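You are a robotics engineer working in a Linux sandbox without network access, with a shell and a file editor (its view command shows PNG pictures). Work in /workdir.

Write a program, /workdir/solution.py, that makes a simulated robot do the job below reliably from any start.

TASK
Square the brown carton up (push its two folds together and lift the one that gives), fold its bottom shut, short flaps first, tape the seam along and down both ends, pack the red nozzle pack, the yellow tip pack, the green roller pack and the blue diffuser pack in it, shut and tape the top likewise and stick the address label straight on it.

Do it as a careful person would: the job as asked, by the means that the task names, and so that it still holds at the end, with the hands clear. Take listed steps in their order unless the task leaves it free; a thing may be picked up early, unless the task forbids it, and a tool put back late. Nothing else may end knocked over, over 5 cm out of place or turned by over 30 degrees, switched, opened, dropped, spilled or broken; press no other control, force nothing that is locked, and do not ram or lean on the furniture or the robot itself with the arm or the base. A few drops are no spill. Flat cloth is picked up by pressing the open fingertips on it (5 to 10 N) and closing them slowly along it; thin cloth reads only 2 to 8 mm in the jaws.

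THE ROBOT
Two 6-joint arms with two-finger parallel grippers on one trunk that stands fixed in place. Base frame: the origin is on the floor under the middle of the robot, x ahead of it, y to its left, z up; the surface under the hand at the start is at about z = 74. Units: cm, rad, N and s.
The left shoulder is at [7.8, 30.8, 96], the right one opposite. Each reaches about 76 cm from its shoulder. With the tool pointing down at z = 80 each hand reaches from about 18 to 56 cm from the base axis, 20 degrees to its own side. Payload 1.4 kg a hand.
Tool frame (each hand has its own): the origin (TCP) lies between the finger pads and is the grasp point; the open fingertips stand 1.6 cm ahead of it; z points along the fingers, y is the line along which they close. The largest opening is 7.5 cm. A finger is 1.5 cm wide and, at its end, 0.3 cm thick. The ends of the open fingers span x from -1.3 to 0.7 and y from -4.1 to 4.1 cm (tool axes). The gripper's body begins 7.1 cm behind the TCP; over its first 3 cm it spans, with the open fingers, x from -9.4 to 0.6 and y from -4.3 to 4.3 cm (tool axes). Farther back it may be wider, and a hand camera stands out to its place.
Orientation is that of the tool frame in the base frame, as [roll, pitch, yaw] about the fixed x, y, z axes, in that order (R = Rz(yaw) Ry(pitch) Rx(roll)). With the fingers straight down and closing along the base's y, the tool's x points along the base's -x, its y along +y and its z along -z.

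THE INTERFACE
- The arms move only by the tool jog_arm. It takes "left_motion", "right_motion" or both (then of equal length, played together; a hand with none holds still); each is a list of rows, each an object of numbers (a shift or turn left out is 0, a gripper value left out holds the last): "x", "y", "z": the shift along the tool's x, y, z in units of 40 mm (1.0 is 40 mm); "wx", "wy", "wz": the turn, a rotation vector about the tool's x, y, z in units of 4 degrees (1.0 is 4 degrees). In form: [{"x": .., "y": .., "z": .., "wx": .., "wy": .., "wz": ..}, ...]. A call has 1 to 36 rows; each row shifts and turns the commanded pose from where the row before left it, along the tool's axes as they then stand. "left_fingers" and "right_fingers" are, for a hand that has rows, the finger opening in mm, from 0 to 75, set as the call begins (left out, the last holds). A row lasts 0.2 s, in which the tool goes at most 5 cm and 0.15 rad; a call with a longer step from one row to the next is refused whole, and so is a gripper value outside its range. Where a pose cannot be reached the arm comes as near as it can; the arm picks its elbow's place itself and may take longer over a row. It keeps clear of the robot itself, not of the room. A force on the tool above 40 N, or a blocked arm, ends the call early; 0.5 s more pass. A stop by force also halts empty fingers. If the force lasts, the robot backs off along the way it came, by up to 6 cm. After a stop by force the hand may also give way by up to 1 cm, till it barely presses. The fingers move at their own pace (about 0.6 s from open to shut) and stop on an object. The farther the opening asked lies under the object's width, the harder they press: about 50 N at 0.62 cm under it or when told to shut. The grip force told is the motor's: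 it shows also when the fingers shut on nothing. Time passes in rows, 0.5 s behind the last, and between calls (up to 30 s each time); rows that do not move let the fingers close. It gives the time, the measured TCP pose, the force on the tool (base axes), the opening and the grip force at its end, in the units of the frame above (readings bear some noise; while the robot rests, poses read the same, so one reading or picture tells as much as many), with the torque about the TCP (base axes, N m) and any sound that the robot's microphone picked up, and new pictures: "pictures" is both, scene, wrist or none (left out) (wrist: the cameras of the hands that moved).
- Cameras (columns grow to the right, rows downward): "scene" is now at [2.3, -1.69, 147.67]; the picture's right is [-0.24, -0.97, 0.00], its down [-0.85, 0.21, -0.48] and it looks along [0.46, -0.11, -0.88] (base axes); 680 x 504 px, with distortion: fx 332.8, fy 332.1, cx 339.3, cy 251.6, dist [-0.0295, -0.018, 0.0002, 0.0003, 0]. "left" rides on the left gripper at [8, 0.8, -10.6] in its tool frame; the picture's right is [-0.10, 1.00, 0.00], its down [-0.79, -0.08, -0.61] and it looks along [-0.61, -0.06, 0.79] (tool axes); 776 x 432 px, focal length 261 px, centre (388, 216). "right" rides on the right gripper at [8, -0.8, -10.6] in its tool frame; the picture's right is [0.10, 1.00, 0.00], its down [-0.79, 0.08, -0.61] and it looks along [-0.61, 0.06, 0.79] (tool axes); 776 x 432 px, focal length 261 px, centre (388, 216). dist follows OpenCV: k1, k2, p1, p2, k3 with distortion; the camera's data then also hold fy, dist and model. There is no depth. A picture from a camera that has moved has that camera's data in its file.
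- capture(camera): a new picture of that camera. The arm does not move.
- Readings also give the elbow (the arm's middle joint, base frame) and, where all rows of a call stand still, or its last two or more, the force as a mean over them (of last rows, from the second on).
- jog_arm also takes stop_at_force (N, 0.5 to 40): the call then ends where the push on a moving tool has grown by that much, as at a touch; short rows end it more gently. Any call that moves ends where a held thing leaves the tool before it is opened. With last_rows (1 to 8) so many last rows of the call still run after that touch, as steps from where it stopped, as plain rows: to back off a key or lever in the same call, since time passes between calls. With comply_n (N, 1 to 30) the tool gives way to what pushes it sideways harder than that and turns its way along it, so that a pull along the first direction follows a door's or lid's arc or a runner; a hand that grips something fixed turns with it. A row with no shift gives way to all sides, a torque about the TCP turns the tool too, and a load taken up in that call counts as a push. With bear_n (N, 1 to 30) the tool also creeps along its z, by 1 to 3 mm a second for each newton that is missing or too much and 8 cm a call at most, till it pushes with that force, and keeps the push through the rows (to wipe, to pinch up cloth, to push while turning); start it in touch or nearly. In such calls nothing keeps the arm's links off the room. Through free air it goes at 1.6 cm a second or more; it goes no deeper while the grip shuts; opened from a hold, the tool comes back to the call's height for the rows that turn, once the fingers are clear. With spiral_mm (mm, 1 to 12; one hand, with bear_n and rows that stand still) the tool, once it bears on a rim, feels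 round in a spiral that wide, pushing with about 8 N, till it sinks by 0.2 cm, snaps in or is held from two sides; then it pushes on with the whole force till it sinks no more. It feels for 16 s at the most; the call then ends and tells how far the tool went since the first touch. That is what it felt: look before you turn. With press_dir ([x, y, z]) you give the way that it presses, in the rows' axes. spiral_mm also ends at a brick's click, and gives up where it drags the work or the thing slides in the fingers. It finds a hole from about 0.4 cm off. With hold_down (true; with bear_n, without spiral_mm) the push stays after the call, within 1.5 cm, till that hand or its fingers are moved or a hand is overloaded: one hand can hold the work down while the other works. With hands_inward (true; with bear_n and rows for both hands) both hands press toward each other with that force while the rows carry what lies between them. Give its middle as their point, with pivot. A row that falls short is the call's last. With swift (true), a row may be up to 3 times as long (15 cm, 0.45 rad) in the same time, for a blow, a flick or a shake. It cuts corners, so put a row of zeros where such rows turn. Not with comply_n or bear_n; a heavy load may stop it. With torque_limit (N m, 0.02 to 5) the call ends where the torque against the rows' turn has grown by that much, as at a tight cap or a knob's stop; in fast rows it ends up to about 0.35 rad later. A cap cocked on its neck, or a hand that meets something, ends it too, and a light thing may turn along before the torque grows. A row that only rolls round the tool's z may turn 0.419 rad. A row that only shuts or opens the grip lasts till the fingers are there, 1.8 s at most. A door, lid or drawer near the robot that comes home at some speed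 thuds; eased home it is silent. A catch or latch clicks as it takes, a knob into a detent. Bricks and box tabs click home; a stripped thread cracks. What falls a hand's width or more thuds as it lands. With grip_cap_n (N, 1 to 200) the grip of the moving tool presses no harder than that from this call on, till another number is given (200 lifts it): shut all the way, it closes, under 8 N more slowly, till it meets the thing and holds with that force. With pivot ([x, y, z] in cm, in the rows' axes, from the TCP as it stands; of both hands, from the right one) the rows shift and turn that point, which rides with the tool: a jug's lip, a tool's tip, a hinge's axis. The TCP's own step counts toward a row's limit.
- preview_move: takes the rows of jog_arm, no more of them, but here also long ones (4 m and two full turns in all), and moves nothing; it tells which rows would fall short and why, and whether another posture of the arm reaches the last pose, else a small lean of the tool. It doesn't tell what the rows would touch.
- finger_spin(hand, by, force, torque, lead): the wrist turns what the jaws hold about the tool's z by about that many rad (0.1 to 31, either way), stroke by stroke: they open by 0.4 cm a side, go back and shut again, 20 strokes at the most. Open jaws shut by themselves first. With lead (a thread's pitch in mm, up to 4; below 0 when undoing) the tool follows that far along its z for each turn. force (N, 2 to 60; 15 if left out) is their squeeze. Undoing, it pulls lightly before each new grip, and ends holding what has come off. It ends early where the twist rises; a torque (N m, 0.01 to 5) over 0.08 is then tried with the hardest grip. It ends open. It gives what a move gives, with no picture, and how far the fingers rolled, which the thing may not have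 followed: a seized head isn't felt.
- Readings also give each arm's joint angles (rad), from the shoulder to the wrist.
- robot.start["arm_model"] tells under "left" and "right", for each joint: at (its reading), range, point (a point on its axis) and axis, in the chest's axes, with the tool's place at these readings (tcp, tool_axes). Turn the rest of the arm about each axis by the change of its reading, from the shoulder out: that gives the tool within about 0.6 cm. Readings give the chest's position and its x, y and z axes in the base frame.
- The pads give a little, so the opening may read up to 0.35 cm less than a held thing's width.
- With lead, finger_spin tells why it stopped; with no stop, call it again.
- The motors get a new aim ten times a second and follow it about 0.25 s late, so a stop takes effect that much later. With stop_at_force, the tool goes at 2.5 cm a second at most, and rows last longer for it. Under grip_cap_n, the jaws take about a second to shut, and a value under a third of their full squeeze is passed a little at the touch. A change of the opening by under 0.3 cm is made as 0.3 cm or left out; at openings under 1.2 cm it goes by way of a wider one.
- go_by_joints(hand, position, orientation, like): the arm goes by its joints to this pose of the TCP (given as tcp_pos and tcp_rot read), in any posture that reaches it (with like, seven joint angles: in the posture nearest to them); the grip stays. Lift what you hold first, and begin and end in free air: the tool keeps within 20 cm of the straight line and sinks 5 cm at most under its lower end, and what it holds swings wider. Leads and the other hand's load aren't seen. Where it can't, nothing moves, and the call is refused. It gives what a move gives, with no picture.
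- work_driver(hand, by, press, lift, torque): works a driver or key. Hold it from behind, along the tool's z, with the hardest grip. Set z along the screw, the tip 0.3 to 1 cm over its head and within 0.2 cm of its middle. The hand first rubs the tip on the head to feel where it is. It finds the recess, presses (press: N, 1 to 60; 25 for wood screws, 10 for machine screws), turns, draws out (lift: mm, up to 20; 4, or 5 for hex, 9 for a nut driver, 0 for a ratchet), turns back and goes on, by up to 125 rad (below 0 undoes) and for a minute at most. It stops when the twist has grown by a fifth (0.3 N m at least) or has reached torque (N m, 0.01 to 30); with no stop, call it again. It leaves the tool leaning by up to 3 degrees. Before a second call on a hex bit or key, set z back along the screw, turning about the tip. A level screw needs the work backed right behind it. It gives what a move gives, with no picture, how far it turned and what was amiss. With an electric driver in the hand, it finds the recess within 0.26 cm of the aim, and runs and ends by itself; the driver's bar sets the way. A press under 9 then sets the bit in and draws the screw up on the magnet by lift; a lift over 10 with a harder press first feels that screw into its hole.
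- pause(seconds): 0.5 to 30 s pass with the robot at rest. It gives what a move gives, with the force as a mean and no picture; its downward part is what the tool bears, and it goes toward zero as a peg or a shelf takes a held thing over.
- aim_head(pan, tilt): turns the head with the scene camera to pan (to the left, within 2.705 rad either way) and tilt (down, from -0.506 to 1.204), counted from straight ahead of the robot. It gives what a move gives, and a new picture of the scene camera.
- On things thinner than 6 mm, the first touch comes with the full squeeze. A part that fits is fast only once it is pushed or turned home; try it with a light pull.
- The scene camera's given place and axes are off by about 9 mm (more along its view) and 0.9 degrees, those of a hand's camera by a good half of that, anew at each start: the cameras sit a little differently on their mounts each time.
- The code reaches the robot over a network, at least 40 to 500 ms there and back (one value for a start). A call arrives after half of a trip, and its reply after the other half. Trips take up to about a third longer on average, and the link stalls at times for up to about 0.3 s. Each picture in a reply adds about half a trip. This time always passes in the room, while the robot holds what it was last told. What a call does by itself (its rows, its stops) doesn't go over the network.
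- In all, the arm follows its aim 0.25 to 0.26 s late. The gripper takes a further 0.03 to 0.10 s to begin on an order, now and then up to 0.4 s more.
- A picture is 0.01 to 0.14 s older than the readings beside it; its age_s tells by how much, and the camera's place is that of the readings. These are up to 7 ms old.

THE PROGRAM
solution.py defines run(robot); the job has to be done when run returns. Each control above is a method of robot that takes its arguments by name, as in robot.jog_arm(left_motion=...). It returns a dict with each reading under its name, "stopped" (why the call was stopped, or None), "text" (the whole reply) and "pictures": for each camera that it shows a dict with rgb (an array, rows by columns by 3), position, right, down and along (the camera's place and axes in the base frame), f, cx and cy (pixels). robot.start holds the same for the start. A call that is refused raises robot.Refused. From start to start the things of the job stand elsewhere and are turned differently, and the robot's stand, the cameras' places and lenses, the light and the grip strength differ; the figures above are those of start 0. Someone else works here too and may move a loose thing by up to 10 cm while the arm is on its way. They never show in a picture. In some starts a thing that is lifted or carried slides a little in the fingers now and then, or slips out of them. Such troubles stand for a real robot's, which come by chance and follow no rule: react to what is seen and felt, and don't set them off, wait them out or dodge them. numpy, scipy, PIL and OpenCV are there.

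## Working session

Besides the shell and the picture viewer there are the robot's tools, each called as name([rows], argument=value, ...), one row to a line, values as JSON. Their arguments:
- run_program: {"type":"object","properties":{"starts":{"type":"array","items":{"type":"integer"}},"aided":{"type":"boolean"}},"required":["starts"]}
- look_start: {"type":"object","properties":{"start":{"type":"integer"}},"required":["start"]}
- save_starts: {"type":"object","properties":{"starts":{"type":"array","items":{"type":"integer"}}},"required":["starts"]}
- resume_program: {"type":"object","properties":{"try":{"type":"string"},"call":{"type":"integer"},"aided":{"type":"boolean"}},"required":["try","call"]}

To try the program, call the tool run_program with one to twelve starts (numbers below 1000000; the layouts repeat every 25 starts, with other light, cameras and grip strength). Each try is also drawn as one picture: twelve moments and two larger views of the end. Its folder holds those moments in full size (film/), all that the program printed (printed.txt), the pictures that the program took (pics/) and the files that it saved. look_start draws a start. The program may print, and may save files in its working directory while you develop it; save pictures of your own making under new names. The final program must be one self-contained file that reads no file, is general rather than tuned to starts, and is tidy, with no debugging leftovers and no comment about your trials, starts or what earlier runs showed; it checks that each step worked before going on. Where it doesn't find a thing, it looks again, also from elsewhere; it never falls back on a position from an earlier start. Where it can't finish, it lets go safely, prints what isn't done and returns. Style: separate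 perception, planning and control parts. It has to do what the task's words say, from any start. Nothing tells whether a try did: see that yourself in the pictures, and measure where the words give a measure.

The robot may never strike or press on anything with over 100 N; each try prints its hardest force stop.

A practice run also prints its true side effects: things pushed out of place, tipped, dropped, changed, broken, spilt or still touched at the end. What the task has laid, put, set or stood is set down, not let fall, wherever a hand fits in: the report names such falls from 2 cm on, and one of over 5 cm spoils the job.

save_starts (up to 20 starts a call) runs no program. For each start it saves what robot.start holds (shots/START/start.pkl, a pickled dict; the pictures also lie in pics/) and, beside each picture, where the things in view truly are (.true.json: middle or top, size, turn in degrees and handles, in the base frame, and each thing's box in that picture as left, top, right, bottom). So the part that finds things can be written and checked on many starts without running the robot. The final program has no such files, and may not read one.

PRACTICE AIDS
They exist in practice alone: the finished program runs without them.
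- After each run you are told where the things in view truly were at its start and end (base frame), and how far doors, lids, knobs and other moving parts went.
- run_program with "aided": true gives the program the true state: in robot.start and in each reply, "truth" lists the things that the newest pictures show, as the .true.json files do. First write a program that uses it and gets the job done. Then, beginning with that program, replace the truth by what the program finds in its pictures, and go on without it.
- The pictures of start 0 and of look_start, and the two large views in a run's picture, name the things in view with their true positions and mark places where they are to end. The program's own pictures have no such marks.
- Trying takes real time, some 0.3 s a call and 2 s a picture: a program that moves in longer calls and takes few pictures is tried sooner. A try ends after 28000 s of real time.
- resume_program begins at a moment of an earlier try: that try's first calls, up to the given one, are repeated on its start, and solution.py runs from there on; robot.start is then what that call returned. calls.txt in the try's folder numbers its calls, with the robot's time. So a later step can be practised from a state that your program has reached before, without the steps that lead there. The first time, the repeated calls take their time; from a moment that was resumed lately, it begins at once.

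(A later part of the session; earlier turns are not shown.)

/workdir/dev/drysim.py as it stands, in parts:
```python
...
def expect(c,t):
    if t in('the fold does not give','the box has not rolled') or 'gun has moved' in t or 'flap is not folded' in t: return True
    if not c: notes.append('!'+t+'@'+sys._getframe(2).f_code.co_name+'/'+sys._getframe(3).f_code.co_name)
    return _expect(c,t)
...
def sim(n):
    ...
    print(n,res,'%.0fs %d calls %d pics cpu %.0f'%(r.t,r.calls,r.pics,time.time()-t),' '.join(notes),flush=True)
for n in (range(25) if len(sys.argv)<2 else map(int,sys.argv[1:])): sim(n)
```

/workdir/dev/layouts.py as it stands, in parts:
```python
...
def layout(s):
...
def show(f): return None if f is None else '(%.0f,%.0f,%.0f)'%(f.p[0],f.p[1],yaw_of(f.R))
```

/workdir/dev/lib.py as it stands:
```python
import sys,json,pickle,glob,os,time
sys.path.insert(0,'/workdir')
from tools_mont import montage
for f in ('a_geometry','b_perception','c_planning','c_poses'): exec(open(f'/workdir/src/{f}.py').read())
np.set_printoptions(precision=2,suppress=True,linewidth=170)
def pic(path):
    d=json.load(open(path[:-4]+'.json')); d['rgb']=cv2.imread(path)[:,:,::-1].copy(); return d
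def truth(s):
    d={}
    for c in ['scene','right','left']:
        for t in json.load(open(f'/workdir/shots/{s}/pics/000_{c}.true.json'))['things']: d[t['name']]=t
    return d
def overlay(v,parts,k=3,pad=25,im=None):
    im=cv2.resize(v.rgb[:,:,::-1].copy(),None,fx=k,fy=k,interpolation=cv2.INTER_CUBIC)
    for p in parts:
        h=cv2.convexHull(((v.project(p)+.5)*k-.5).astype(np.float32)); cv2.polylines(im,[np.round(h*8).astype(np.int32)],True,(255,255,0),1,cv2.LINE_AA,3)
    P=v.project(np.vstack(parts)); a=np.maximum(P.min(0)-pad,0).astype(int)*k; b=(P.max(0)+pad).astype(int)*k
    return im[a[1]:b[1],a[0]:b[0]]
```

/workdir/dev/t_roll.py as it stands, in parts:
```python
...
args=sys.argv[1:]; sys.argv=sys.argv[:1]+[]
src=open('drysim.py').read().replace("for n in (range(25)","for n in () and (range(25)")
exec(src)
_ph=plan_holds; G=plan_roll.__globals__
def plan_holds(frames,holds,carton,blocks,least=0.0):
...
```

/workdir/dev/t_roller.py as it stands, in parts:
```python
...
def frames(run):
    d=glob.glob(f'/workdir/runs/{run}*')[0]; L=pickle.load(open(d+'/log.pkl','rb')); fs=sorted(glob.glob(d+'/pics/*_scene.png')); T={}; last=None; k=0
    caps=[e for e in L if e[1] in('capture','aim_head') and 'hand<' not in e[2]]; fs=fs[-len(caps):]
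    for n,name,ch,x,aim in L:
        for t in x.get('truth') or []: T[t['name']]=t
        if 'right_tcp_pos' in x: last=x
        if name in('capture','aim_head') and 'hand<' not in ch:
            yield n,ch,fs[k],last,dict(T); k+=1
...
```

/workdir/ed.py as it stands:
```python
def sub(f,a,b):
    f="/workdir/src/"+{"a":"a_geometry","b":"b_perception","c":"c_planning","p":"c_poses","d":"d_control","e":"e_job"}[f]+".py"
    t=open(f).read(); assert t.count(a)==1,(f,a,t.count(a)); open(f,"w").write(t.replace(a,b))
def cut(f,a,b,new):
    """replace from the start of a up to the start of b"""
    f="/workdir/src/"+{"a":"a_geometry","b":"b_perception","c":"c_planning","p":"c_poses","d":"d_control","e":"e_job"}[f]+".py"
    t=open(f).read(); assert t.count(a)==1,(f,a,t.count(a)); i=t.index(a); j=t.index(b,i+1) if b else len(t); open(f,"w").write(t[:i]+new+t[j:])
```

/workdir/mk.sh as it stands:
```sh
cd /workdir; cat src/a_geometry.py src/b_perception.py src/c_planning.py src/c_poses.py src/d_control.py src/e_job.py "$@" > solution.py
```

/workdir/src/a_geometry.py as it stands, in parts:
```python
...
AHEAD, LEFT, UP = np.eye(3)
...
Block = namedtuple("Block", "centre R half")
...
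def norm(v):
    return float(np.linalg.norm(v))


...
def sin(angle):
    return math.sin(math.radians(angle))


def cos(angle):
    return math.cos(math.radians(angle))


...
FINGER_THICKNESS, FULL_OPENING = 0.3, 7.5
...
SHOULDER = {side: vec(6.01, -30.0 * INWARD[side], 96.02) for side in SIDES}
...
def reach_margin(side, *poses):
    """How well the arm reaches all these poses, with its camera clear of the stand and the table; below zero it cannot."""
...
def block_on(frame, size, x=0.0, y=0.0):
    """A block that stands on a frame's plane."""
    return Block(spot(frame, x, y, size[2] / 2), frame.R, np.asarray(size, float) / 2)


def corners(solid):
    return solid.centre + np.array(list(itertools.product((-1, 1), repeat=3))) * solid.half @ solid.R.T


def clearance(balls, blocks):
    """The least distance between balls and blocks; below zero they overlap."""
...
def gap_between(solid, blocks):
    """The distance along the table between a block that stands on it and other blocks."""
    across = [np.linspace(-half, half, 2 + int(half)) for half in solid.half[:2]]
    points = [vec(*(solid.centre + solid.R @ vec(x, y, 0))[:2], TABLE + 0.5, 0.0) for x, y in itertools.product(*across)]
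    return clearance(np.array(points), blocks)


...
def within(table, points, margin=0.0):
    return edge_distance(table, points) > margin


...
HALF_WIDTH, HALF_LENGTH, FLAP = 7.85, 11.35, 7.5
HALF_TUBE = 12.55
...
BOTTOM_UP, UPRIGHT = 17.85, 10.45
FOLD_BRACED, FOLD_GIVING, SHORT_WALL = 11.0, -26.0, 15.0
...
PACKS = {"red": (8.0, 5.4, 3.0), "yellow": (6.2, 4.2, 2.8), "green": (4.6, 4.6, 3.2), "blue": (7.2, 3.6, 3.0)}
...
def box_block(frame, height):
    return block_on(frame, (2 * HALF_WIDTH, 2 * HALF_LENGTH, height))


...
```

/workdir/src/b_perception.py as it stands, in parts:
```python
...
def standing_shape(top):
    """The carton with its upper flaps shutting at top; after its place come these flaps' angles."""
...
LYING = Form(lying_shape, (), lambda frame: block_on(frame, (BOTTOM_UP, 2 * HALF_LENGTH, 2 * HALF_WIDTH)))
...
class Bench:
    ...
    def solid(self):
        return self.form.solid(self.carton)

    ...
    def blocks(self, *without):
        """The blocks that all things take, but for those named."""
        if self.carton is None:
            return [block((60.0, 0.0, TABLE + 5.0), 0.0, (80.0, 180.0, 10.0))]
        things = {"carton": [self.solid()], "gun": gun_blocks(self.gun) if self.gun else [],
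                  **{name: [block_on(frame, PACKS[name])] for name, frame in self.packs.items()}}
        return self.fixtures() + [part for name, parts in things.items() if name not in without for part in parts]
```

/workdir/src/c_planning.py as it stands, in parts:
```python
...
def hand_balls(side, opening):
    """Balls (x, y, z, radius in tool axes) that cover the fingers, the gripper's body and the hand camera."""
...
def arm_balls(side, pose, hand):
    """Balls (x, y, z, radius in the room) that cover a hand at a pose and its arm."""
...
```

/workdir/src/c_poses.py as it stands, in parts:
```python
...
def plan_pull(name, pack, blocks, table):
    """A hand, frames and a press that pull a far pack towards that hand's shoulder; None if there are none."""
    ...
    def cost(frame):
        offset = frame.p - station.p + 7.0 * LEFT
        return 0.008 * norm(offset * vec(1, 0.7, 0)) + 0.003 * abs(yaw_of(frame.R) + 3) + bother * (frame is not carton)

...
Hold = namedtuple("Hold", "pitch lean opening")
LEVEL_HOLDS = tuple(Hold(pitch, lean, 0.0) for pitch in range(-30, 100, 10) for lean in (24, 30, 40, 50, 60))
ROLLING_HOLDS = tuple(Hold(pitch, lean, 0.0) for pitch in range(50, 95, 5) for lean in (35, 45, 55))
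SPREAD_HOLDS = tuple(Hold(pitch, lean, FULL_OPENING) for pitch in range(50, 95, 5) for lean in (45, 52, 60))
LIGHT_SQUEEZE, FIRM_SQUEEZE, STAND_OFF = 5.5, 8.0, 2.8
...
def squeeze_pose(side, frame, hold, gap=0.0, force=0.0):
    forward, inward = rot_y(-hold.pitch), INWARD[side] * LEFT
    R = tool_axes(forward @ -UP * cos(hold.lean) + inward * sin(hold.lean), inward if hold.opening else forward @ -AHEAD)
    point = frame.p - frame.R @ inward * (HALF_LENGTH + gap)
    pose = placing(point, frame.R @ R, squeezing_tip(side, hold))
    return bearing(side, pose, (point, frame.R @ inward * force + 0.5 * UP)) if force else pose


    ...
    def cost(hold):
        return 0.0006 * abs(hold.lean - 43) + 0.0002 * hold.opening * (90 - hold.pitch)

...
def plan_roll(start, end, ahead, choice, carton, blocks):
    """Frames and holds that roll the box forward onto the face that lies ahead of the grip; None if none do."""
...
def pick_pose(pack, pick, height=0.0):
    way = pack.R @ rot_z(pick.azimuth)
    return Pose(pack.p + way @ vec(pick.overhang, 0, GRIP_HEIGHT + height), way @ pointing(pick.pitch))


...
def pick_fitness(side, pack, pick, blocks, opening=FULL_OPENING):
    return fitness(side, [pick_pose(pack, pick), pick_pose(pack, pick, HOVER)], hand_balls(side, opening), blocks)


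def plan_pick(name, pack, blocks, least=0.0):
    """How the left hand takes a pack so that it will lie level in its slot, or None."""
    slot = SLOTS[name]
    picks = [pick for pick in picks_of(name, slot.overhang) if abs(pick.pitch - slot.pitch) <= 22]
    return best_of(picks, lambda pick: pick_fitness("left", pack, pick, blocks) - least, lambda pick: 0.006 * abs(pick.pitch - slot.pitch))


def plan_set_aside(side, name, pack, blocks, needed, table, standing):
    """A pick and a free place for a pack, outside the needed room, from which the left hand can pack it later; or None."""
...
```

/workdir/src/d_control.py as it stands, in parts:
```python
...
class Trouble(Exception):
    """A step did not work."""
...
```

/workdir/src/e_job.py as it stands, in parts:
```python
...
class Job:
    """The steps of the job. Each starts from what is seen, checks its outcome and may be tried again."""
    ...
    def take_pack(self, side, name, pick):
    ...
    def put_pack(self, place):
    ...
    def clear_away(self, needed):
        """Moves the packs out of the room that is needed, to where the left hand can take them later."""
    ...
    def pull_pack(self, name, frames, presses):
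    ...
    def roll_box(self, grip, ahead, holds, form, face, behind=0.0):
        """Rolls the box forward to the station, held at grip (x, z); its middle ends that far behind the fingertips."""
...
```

```bash
cd /workdir/dev && cat > t_roll2.py <<'EOF'
import sys
args=sys.argv[1:]; sys.argv=sys.argv[:1]+[]
src=open('drysim.py').read().replace("for n in (range(25)","for n in () and (range(25)")
exec(src)
_ph=plan_holds; G=plan_roll.__globals__; done=set()
def plan_holds(frames,holds,carton,blocks,least=0.0):
    r=_ph(frames,holds,carton,blocks,least)
    if holds[0].opening and not r and len(done)<1:
        done.add(1); side='left'
        for hold in (Hold(65,52,7.5),Hold(55,52,7.5)):
            hand=hand_balls(side,7.5)
            for k,pose in enumerate([squeeze_pose(side, frames[0], hold, STAND_OFF)]+[squeeze_pose(side, frame, hold) for frame in frames[1::2]]):
                B=arm_balls(side,pose,hand)
                for b in blocks:
                    c=[clearance(B[i:i+1],[b]) for i in range(len(B))]; i=int(np.argmin(c))
                    if c[i]<1.0: print(hold,k,'block',np.round(b.centre),np.round(b.half,1),'ball',i-len(hand),np.round(B[i],1),round(c[i],1))
    return r
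G['plan_holds']=plan_holds
Job.fold=lambda s,t:expect(False,'end')
for n in args: done.clear(); sim(int(n))
EOF
python3 t_roll2.py 8 7 9 10 14 16 21 2>&1 | cut -c1-170
```

```text
Hold(pitch=65, lean=52, opening=7.5) 0 block [42. 15. 75.] [3.1 2.1 1.4] ball -44 [42.9 15.  75.6  0. ] -1.0
Hold(pitch=65, lean=52, opening=7.5) 1 block [42. 15. 75.] [3.1 2.1 1.4] ball -20 [43.  14.2 76.9  0. ] 0.1
Hold(pitch=55, lean=52, opening=7.5) 0 block [42. 15. 75.] [3.1 2.1 1.4] ball -44 [41.8 15.  75.7  0. ] -1.1
Hold(pitch=55, lean=52, opening=7.5) 1 block [42. 15. 75.] [3.1 2.1 1.4] ball -20 [41.9 14.2 77.   0. ] 0.2
8 FAIL standing it bottom up 115s 34 calls 9 pics cpu 2 Lb(41,35,-180) Lr(54,32,90) drag(44,-10,-3) shift(44,-3,0) !the box cannot be rolled@stand_bottom_up/<lambda>
Hold(pitch=65, lean=52, opening=7.5) 0 block [37. 19. 75.] [3.1 2.1 1.4] ball -24 [38.7 17.8 76.1  0. ] -0.7
Hold(pitch=55, lean=52, opening=7.5) 0 block [37. 19. 75.] [3.1 2.1 1.4] ball -24 [37.7 17.9 76.4  0. ] -0.4
Hold(pitch=55, lean=52, opening=7.5) 1 block [37. 19. 75.] [3.1 2.1 1.4] ball -20 [38.9 16.2 77.   0. ] 0.5
7 FAIL standing it bottom up 117s 34 calls 9 pics cpu 6 Lb(41,32,0) Lr(61,30,0) drag(41,-8,-3) shift(43,-3,0) !the box cannot be rolled@stand_bottom_up/<lambda>
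Hold(pitch=65, lean=52, opening=7.5) 0 block [41. 12. 76.] [2.3 2.3 1.6] ball -44 [41.9 13.  75.6  0. ] -1.4
Hold(pitch=65, lean=52, opening=7.5) 1 block [41. 12. 76.] [2.3 2.3 1.6] ball -20 [42.  12.2 76.9  0. ] -0.3
Hold(pitch=55, lean=52, opening=7.5) 0 block [41. 12. 76.] [2.3 2.3 1.6] ball -44 [40.8 13.  75.7  0. ] -1.5
Hold(pitch=55, lean=52, opening=7.5) 1 block [41. 12. 76.] [2.3 2.3 1.6] ball -20 [40.9 12.2 77.   0. ] -0.2
9 FAIL standing it bottom up 154s 48 calls 13 pics cpu 9 Lr(64,28,0) Ly(51,30,0) pull-green drag(62,-6,174) Rg(41,12,-180) drag(43,-12,-3) shift(43,-5,0) !the box cannot 
Hold(pitch=65, lean=52, opening=7.5) 0 block [39. 16. 76.] [4.  2.7 1.5] ball -24 [39.7 11.8 76.1  0. ] -0.0
Hold(pitch=55, lean=52, opening=7.5) 0 block [39. 16. 76.] [4.  2.7 1.5] ball -20 [40.1 13.  75.5  0. ] -0.3
10 FAIL standing it bottom up 141s 39 calls 12 pics cpu 5 Lg(41,38,-45) pull-blue drag(33,8,-172) Lb(51,38,90) drag(42,-14,-3) shift(44,-3,0) !the box cannot be rolled@st
Hold(pitch=65, lean=52, opening=7.5) 0 block [37. 16. 76.] [4.  2.7 1.5] ball -28 [40.2 14.7 76.7  0. ] -0.3
Hold(pitch=55, lean=52, opening=7.5) 0 block [37. 16. 76.] [4.  2.7 1.5] ball -24 [40.7 15.9 76.4  0. ] -0.6
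Hold(pitch=55, lean=52, opening=7.5) 1 block [37. 16. 76.] [4.  2.7 1.5] ball -20 [41.9 14.2 77.   0. ] 0.6
14 FAIL standing it bottom up 133s 43 calls 10 pics cpu 4 Lb(41,30,0) Ly(54,30,-180) Rg(48,20,135) drag(44,-10,-3) shift(44,-3,0) !the box cannot be rolled@stand_bottom_u
Hold(pitch=65, lean=52, opening=7.5) 0 block [44. 15. 75.] [3.1 2.1 1.4] ball -64 [45.7 15.9 76.   0. ] -0.8
Hold(pitch=65, lean=52, opening=7.5) 1 block [44. 15. 75.] [3.1 2.1 1.4] ball -20 [46.  17.2 76.9  0. ] 0.1
Hold(pitch=55, lean=52, opening=7.5) 0 block [44. 15. 75.] [3.1 2.1 1.4] ball -64 [44.7 16.  76.2  0. ] -0.6
Hold(pitch=55, lean=52, opening=7.5) 1 block [44. 15. 75.] [3.1 2.1 1.4] ball -20 [44.9 17.2 77.   0. ] 0.2
16 FAIL standing it bottom up 155s 49 calls 13 pics cpu 6 Lr(44,38,90) Lb(54,32,90) pull-green drag(60,6,-80) Lg(64,38,-90) drag(47,-7,-3) shift(47,0,0) !the box cannot b
Hold(pitch=65, lean=52, opening=7.5) 0 block [42. 19. 76.] [2.3 2.3 1.6] ball -20 [43.2 17.  75.4  0. ] -0.2
Hold(pitch=55, lean=52, opening=7.5) 0 block [42. 19. 76.] [2.3 2.3 1.6] ball -20 [42.1 17.  75.5  0. ] -0.9
21 FAIL standing it bottom up 183s 58 calls 19 pics cpu 2 Lr(34,28,-90) Lb(46,30,-180) pull-yellow drag(54,-7,-168) pull-yellow drag(45,-7,-168) pull-yellow drag(36,-4,-1
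```

```bash
cd /workdir && python3 - <<'EOF'
from ed import sub,cut
sub('a','''    """The distance along the table between a block that stands on it and other blocks."""''','''    """The distance along the table between a block that stands on it and other blocks; below zero they overlap."""''')
sub('a','''TABLE + 0.5, 0.0) for x, y in itertools.product(*across)]
    return clearance(np.array(points), blocks)''','''TABLE, 0.0) for x, y in itertools.product(*across)]
    return clearance(np.array(points), [Block(centre, R, half + UP * 50.0) for centre, R, half in blocks])''')
sub('b','''# A state of the carton: its shape, the expected further values of that shape, the block that it takes at a frame, and a
# height at which its ends are firm enough to be squeezed.
Form = namedtuple("Form", "shape more solid firm", defaults=[8.4])''','''# A state of the carton: its shape, the expected further values of that shape, the block that it takes at a frame, a height
# at which its ends are firm enough to be squeezed and, while it is an open tube, how far its axis is tipped from upright.
Form = namedtuple("Form", "shape more solid firm axis", defaults=[8.8, None])''')
sub('b','''    return Form(tube_shape, (lean,), lambda frame: block_on(frame, (2 * HALF_TUBE, 2 * HALF_LENGTH + abs(over), 0.7 + SHORT_WALL * sin(lean)), y=over / 2))''',
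'''    size = 2 * HALF_TUBE, 2 * HALF_LENGTH + abs(over), 0.7 + SHORT_WALL * sin(lean)
    return Form(tube_shape, (lean,), lambda frame: block_on(frame, size, y=over / 2), axis=90)''')
sub('b','''    return Form(standing_shape(top), angles, lambda frame: box_block(frame, top + FLAP * cos(min(angles))), top / 2 + 3.2)''',
'''    axis = 0 if top == BOTTOM_UP and not folded else None
    return Form(standing_shape(top), angles, lambda frame: box_block(frame, top + FLAP * cos(min(angles))), top / 2 + 3.2, axis)''')
sub('p','''SPREAD_HOLDS = tuple(Hold(pitch, lean, FULL_OPENING) for pitch in range(50, 95, 5) for lean in (45, 52, 60))
LIGHT_SQUEEZE, FIRM_SQUEEZE, STAND_OFF = 5.5, 8.0, 2.8

''','''LIGHT_SQUEEZE, FIRM_SQUEEZE, STAND_OFF = 5.5, 8.0, 2.8


def holds_for(form, otherwise):
    if form.axis is None:
        return otherwise
    return [Hold(form.axis + turn, lean, FULL_OPENING) for turn in range(-40, 30, 5) for lean in (45, 52, 60)]

''')
sub('p','''    def cost(hold):
        return 0.0006 * abs(hold.lean - 43) + 0.0002 * hold.opening * (90 - hold.pitch)
''','''    def cost(hold):
        return 0.0006 * abs(hold.lean - 43) + 0.01 * hold.opening * abs(sin(2 * hold.pitch))
''')
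sub('p','holds = plan_holds(frames, LEVEL_HOLDS, form.solid(box), blocks, least)','holds = plan_holds(frames, holds_for(form, LEVEL_HOLDS), form.solid(box), blocks, least)')
sub('p','def plan_roll(start, end, ahead, choice, carton, blocks):','def plan_roll(start, end, ahead, form, carton, blocks):')
sub('p','holds = plan_holds(frames, choice, carton, blocks, 0.03)','holds = plan_holds(frames, holds_for(form, ROLLING_HOLDS), carton, blocks, 0.03)')
sub('e','def roll_box(self, grip, ahead, holds, form, face, behind=0.0):','def roll_box(self, grip, ahead, form, face, behind=0.0):')
sub('e','plan_roll(start, self.station, ahead, holds, bench.solid()','plan_roll(start, self.station, ahead, bench.form, bench.solid()')
sub('e','self.roll_box((-2.0, HALF_WIDTH), HALF_TUBE + 2.0, SPREAD_HOLDS, standing_form','self.roll_box((-2.0, HALF_WIDTH + 1.0), HALF_TUBE + 2.0, standing_form')
sub('e','HALF_WIDTH, ROLLING_HOLDS, LYING','HALF_WIDTH, LYING')
sub('e','BOTTOM_UP - 11.5, ROLLING_HOLDS, standing','BOTTOM_UP - 11.5, standing')
EOF
cat > dev/dry.sh <<'EOF'
cd /workdir/dev
(python3 drysim.py 0 1 2 3 4 5 6 7 8 9 10 11 12 > /tmp/d1.txt 2>&1 & python3 drysim.py 13 14 15 16 17 18 19 20 21 22 23 24 > /tmp/d2.txt 2>&1; wait)
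cat /tmp/d1.txt /tmp/d2.txt | sed -E 's/ ((L|R)[rygb])\([^)]*\)/ \1/g; s/tow\([^)]*\)\([^)]*\)\([^)]*\)/tow/g; s/shift\([^)]*\)/S/g; s/ [0-9]+ calls [0-9]+ pics cpu [0-9]+//; s/(pull-.)[a-z]* drag\([^)]*\)/\1/g' | cut -c1-${1:-200}
EOF
sh dev/dry.sh
```

```text
0 OK 956s Ly Lr Lb Lg drag(44,-10,-3) roll S tow S roll roll S S tow S
1 OK 875s Lr Lg drag(44,-10,-3) roll S tow S roll roll S tow
2 OK 919s Lr Lg Ly Lb drag(44,-6,-3) roll S S roll roll S S
3 OK 961s Lb Ly Lg Lr drag(44,-10,-3) roll S tow S roll roll S tow S
4 OK 918s Lg Ly Lb Rr Lr roll S S roll roll S
5 OK 880s Lr Ly Lg roll S tow S roll roll S tow
6 OK 927s Ly Lr Lg pull-b Lb drag(45,-9,-3) roll S tow S roll roll S tow
7 OK 872s Ly Lb Lr drag(41,-8,-3) roll S S roll roll S
8 OK 935s Ly Lb Lr drag(44,-10,-3) roll S tow S roll roll S tow S
9 FAIL squaring the carton up 188s Lr Ly pull-g Rg Rg Rg Rg Rg Rg Rg Rg Rg
10 OK 911s Lr Lb Lg drag(42,-14,-3) roll S tow S roll roll S tow
11 OK 888s Lg Lb Lr Ly drag(36,-3,-3) drag:r -0.01 roll S S roll roll S
12 OK 888s Lr Lb drag(44,-10,-3) roll S tow S roll roll S tow S
13 OK 875s Ly Lr drag(44,-8,-3) roll S tow S roll roll S tow
14 OK 970s Lr Lb Ly Rg Lg drag(44,-10,-3) roll S tow S roll roll S tow S
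15 OK 929s Ly Lb Lg Lr drag(38,-11,-3) roll S S roll roll S S
16 OK 956s Ly Lr Lb pull-g Lg drag(47,-7,-3) roll S tow S roll roll S tow
17 OK 980s Lr Lg pull-y Ly pull-b pull-b Lb drag(44,-10,-3) roll S tow S roll roll S tow S
18 OK 906s Lr Lb Ly Lg drag(44,-6,-3) roll S tow S roll roll S tow
19 OK 969s Lg Ly Lr pull-b Rb Lb drag(44,0,-3) roll S tow S roll roll S tow
20 OK 936s Lr Lg pull-y Ly drag(44,-10,-3) roll S tow S roll roll S tow S
21 OK 984s Lg Lr Lb pull-y pull-y pull-y Ly drag(44,-10,-3) roll S tow S roll roll S tow S
22 OK 919s Lr Ly Lg drag(44,-8,-3) roll S tow S roll roll S tow
23 FAIL squaring the carton up 122s Lr Ly Lg pull-b pull-b pull-b pull-b !a pack can be neither taken nor pulled@make_room/square_up
24 OK 920s Ly Lb Lr Lg drag(44,-4,-3) roll S tow S roll roll S S
```

```bash
cd /workdir/dev && python3 drysim.py 9 23 | cut -c1-600; cat > t_aside.py <<'EOF'
import sys
args=sys.argv[1:]; sys.argv=sys.argv[:1]+[]
src=open('drysim.py').read().replace("for n in (range(25)","for n in () and (range(25)")
exec(src)
for n in map(int,args):
    L=layout(n); print(n,'table',corners(L['table'])[:,0].min(),corners(L['table'])[:,1].max(),'carton',show(L['carton']),'label',show(L['label']),'leaflet',np.round(L['leaflet'].centre),np.round(L['leaflet'].half),'gun',show(L['gun']),{k:show(v) for k,v in L['packs'].items()})
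EOF
python3 t_aside.py 9 23
```

```text
9 FAIL squaring the carton up 188s 93 calls 14 pics cpu 15 Lr(64,28,0) Ly(51,30,0) pull-green drag(62,-6,174) Rg(41,12,-180) Rg(41,10,90) Rg(41,10,0) Rg(41,10,0) Rg(41,10,0) Rg(41,10,0) Rg(41,10,0) Rg(41,10,0) Rg(41,10,0)
23 FAIL squaring the carton up 122s 49 calls 15 pics cpu 2 Lr(41,28,-90) Ly(51,28,-90) Lg(58,30,90) pull-blue drag(54,-19,-83) pull-blue drag(45,-21,-83) pull-blue drag(36,-23,-83) pull-blue drag(30,-24,-83) !a pack can be neither taken nor pulled@make_room/square_up
9 table 33.0 34.8 carton (49,-24,2) label (58,15,-13) leaflet [ 93. -28.  88.] [10. 21. 14.] gun (60,-62,30) {'red': '(43,-3,29)', 'yellow': '(59,-2,-5)', 'green': '(70,-3,174)', 'blue': '(43,23,62)'}
23 table 28.0 35.0 carton (46,-28,0) label (64,-2,0) leaflet [ 88. -28.  88.] [10. 21. 14.] gun (59,-64,27) {'red': '(35,6,-123)', 'yellow': '(50,11,69)', 'green': '(43,-11,49)', 'blue': '(62,-17,-83)'}
```

View /workdir/shots/9/pics/000_scene.png

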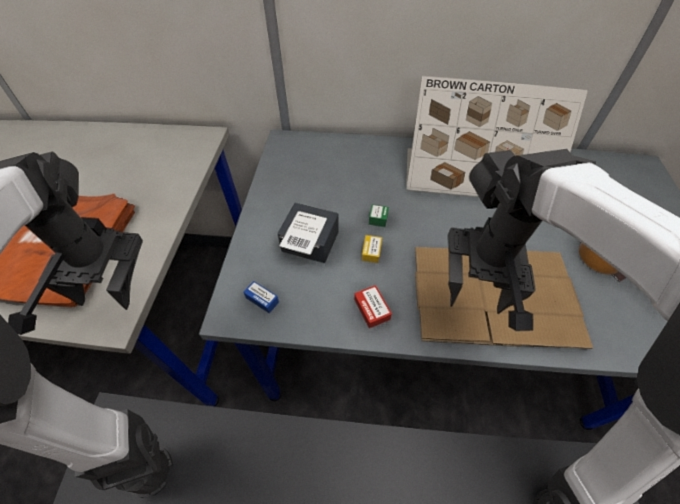

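```bash
cd /workdir && python3 - <<'EOF'
from ed import sub,cut
cut('p','def plan_set_aside','    usable = {pick','''def plan_set_aside(side, name, pack, blocks, needed, table, standing, margin):
    """A pick and a free place for a pack, outside the needed room, from which the left hand can pack it later; or None."""
    def rate(option):
        pick, place = option
        solid = block_on(place, PACKS[name])
        if not within(table, corners(solid), margin) or reach_margin(side, pick_pose(place, pick)) < 0.02:
            return -1.0
        room = min(gap_between(solid, needed) + 2.8 - margin, gap_between(solid, blocks) - margin)
        if room < 0 or not plan_pick(name, place, [*blocks, *standing], 0.04):
            return -1.0
        return min(0.08 + room / 25, usable[pick], pick_fitness(side, place, pick, blocks))

''')
cut('e','    def clear_away','    def pull_pack','''    def clear_away(self, needed):
        """Moves the packs out of the room that is needed, to where the left hand can take them later."""
        bench = self.bench
        standing = [box_block(self.station, BOTTOM_UP)]

        def in_the_way(name):
            pack, earlier = bench.packs[name], list(PACKS)[:list(PACKS).index(name)]
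            return (gap_between(block_on(pack, PACKS[name]), needed) < -2.0
                    or not plan_pick(name, pack, bench.blocks(name, "carton", *earlier) + standing))

        def moves(names):
            """Ways to set a pack aside, the roomiest first; last, the right hand brings one within the left hand's reach."""
            for (side, margin), name in itertools.product((("left", 2.8), ("right", 2.8), ("left", 1.3)), names):
                yield side, name, plan_set_aside(side, name, bench.packs[name], bench.blocks(name, "carton"), needed, bench.table, standing, margin)
            for name in names:
                if not plan_pick(name, bench.packs[name], bench.blocks(name, "carton")):
                    yield "right", name, plan_set_aside("right", name, bench.packs[name], bench.blocks(name, "carton"), [bench.solid()], bench.table, [], 2.8)

        for _ in range(14):
            names = sorted(filter(in_the_way, bench.packs), key=lambda name: norm(bench.packs[name].p - SHOULDER["left"]))
            if not names:
                return
            move = next((move for move in moves(names) if move[2]), None)
            if move:
                side, name, (pick, place) = move
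                self.take_pack(side, name, pick)
                self.put_pack(place)
                continue
            pulls = ((name, plan_pull(name, bench.packs[name], bench.blocks(name, *nudged), bench.table))
                     for nudged in ((), ("carton",)) for name in names[::-1])
            name, (frames, presses) = expect(next((pull for pull in pulls if pull[1]), None), "a pack can be neither taken nor pulled")
            self.pull_pack(name, frames, presses)
        raise Trouble("the packs do not get out of the way")

''')
EOF
cd dev; python3 drysim.py 9 23 | cut -c1-400
```

```text
9 OK 944s 340 calls 76 pics cpu 12 Lr(64,28,0) Ly(54,28,0) pull-green drag(62,-6,174) Rg(41,10,-180) Lg(38,30,-135) drag(43,-12,-3) roll shift(47,-8,57) tow(62,-64,20)(54,-56,30)(40,-12,-10) shift(43,-5,-3) roll roll shift(46,-6,37) shift(46,-11,59) tow(54,-56,30)(60,-62,30)(40,-12,0)
23 OK 986s 349 calls 77 pics cpu 11 Lr(41,28,-90) Ly(51,28,-90) Lg(61,28,45) pull-blue drag(54,-19,-83) Rb(41,15,45) Lb(56,18,0) drag(44,-10,-3) roll shift(44,-6,61) tow(59,-64,27)(53,-58,27)(40,-12,0) shift(44,-3,-4) roll roll shift(44,-6,61) tow(53,-58,27)(59,-64,27)(40,-12,0) shift(44,-24,-4)
```

```bash
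cd /workdir && sh dev/dry.sh 130 | grep -v " OK " ; ./mkdev.py
```

```text
(no output)
```

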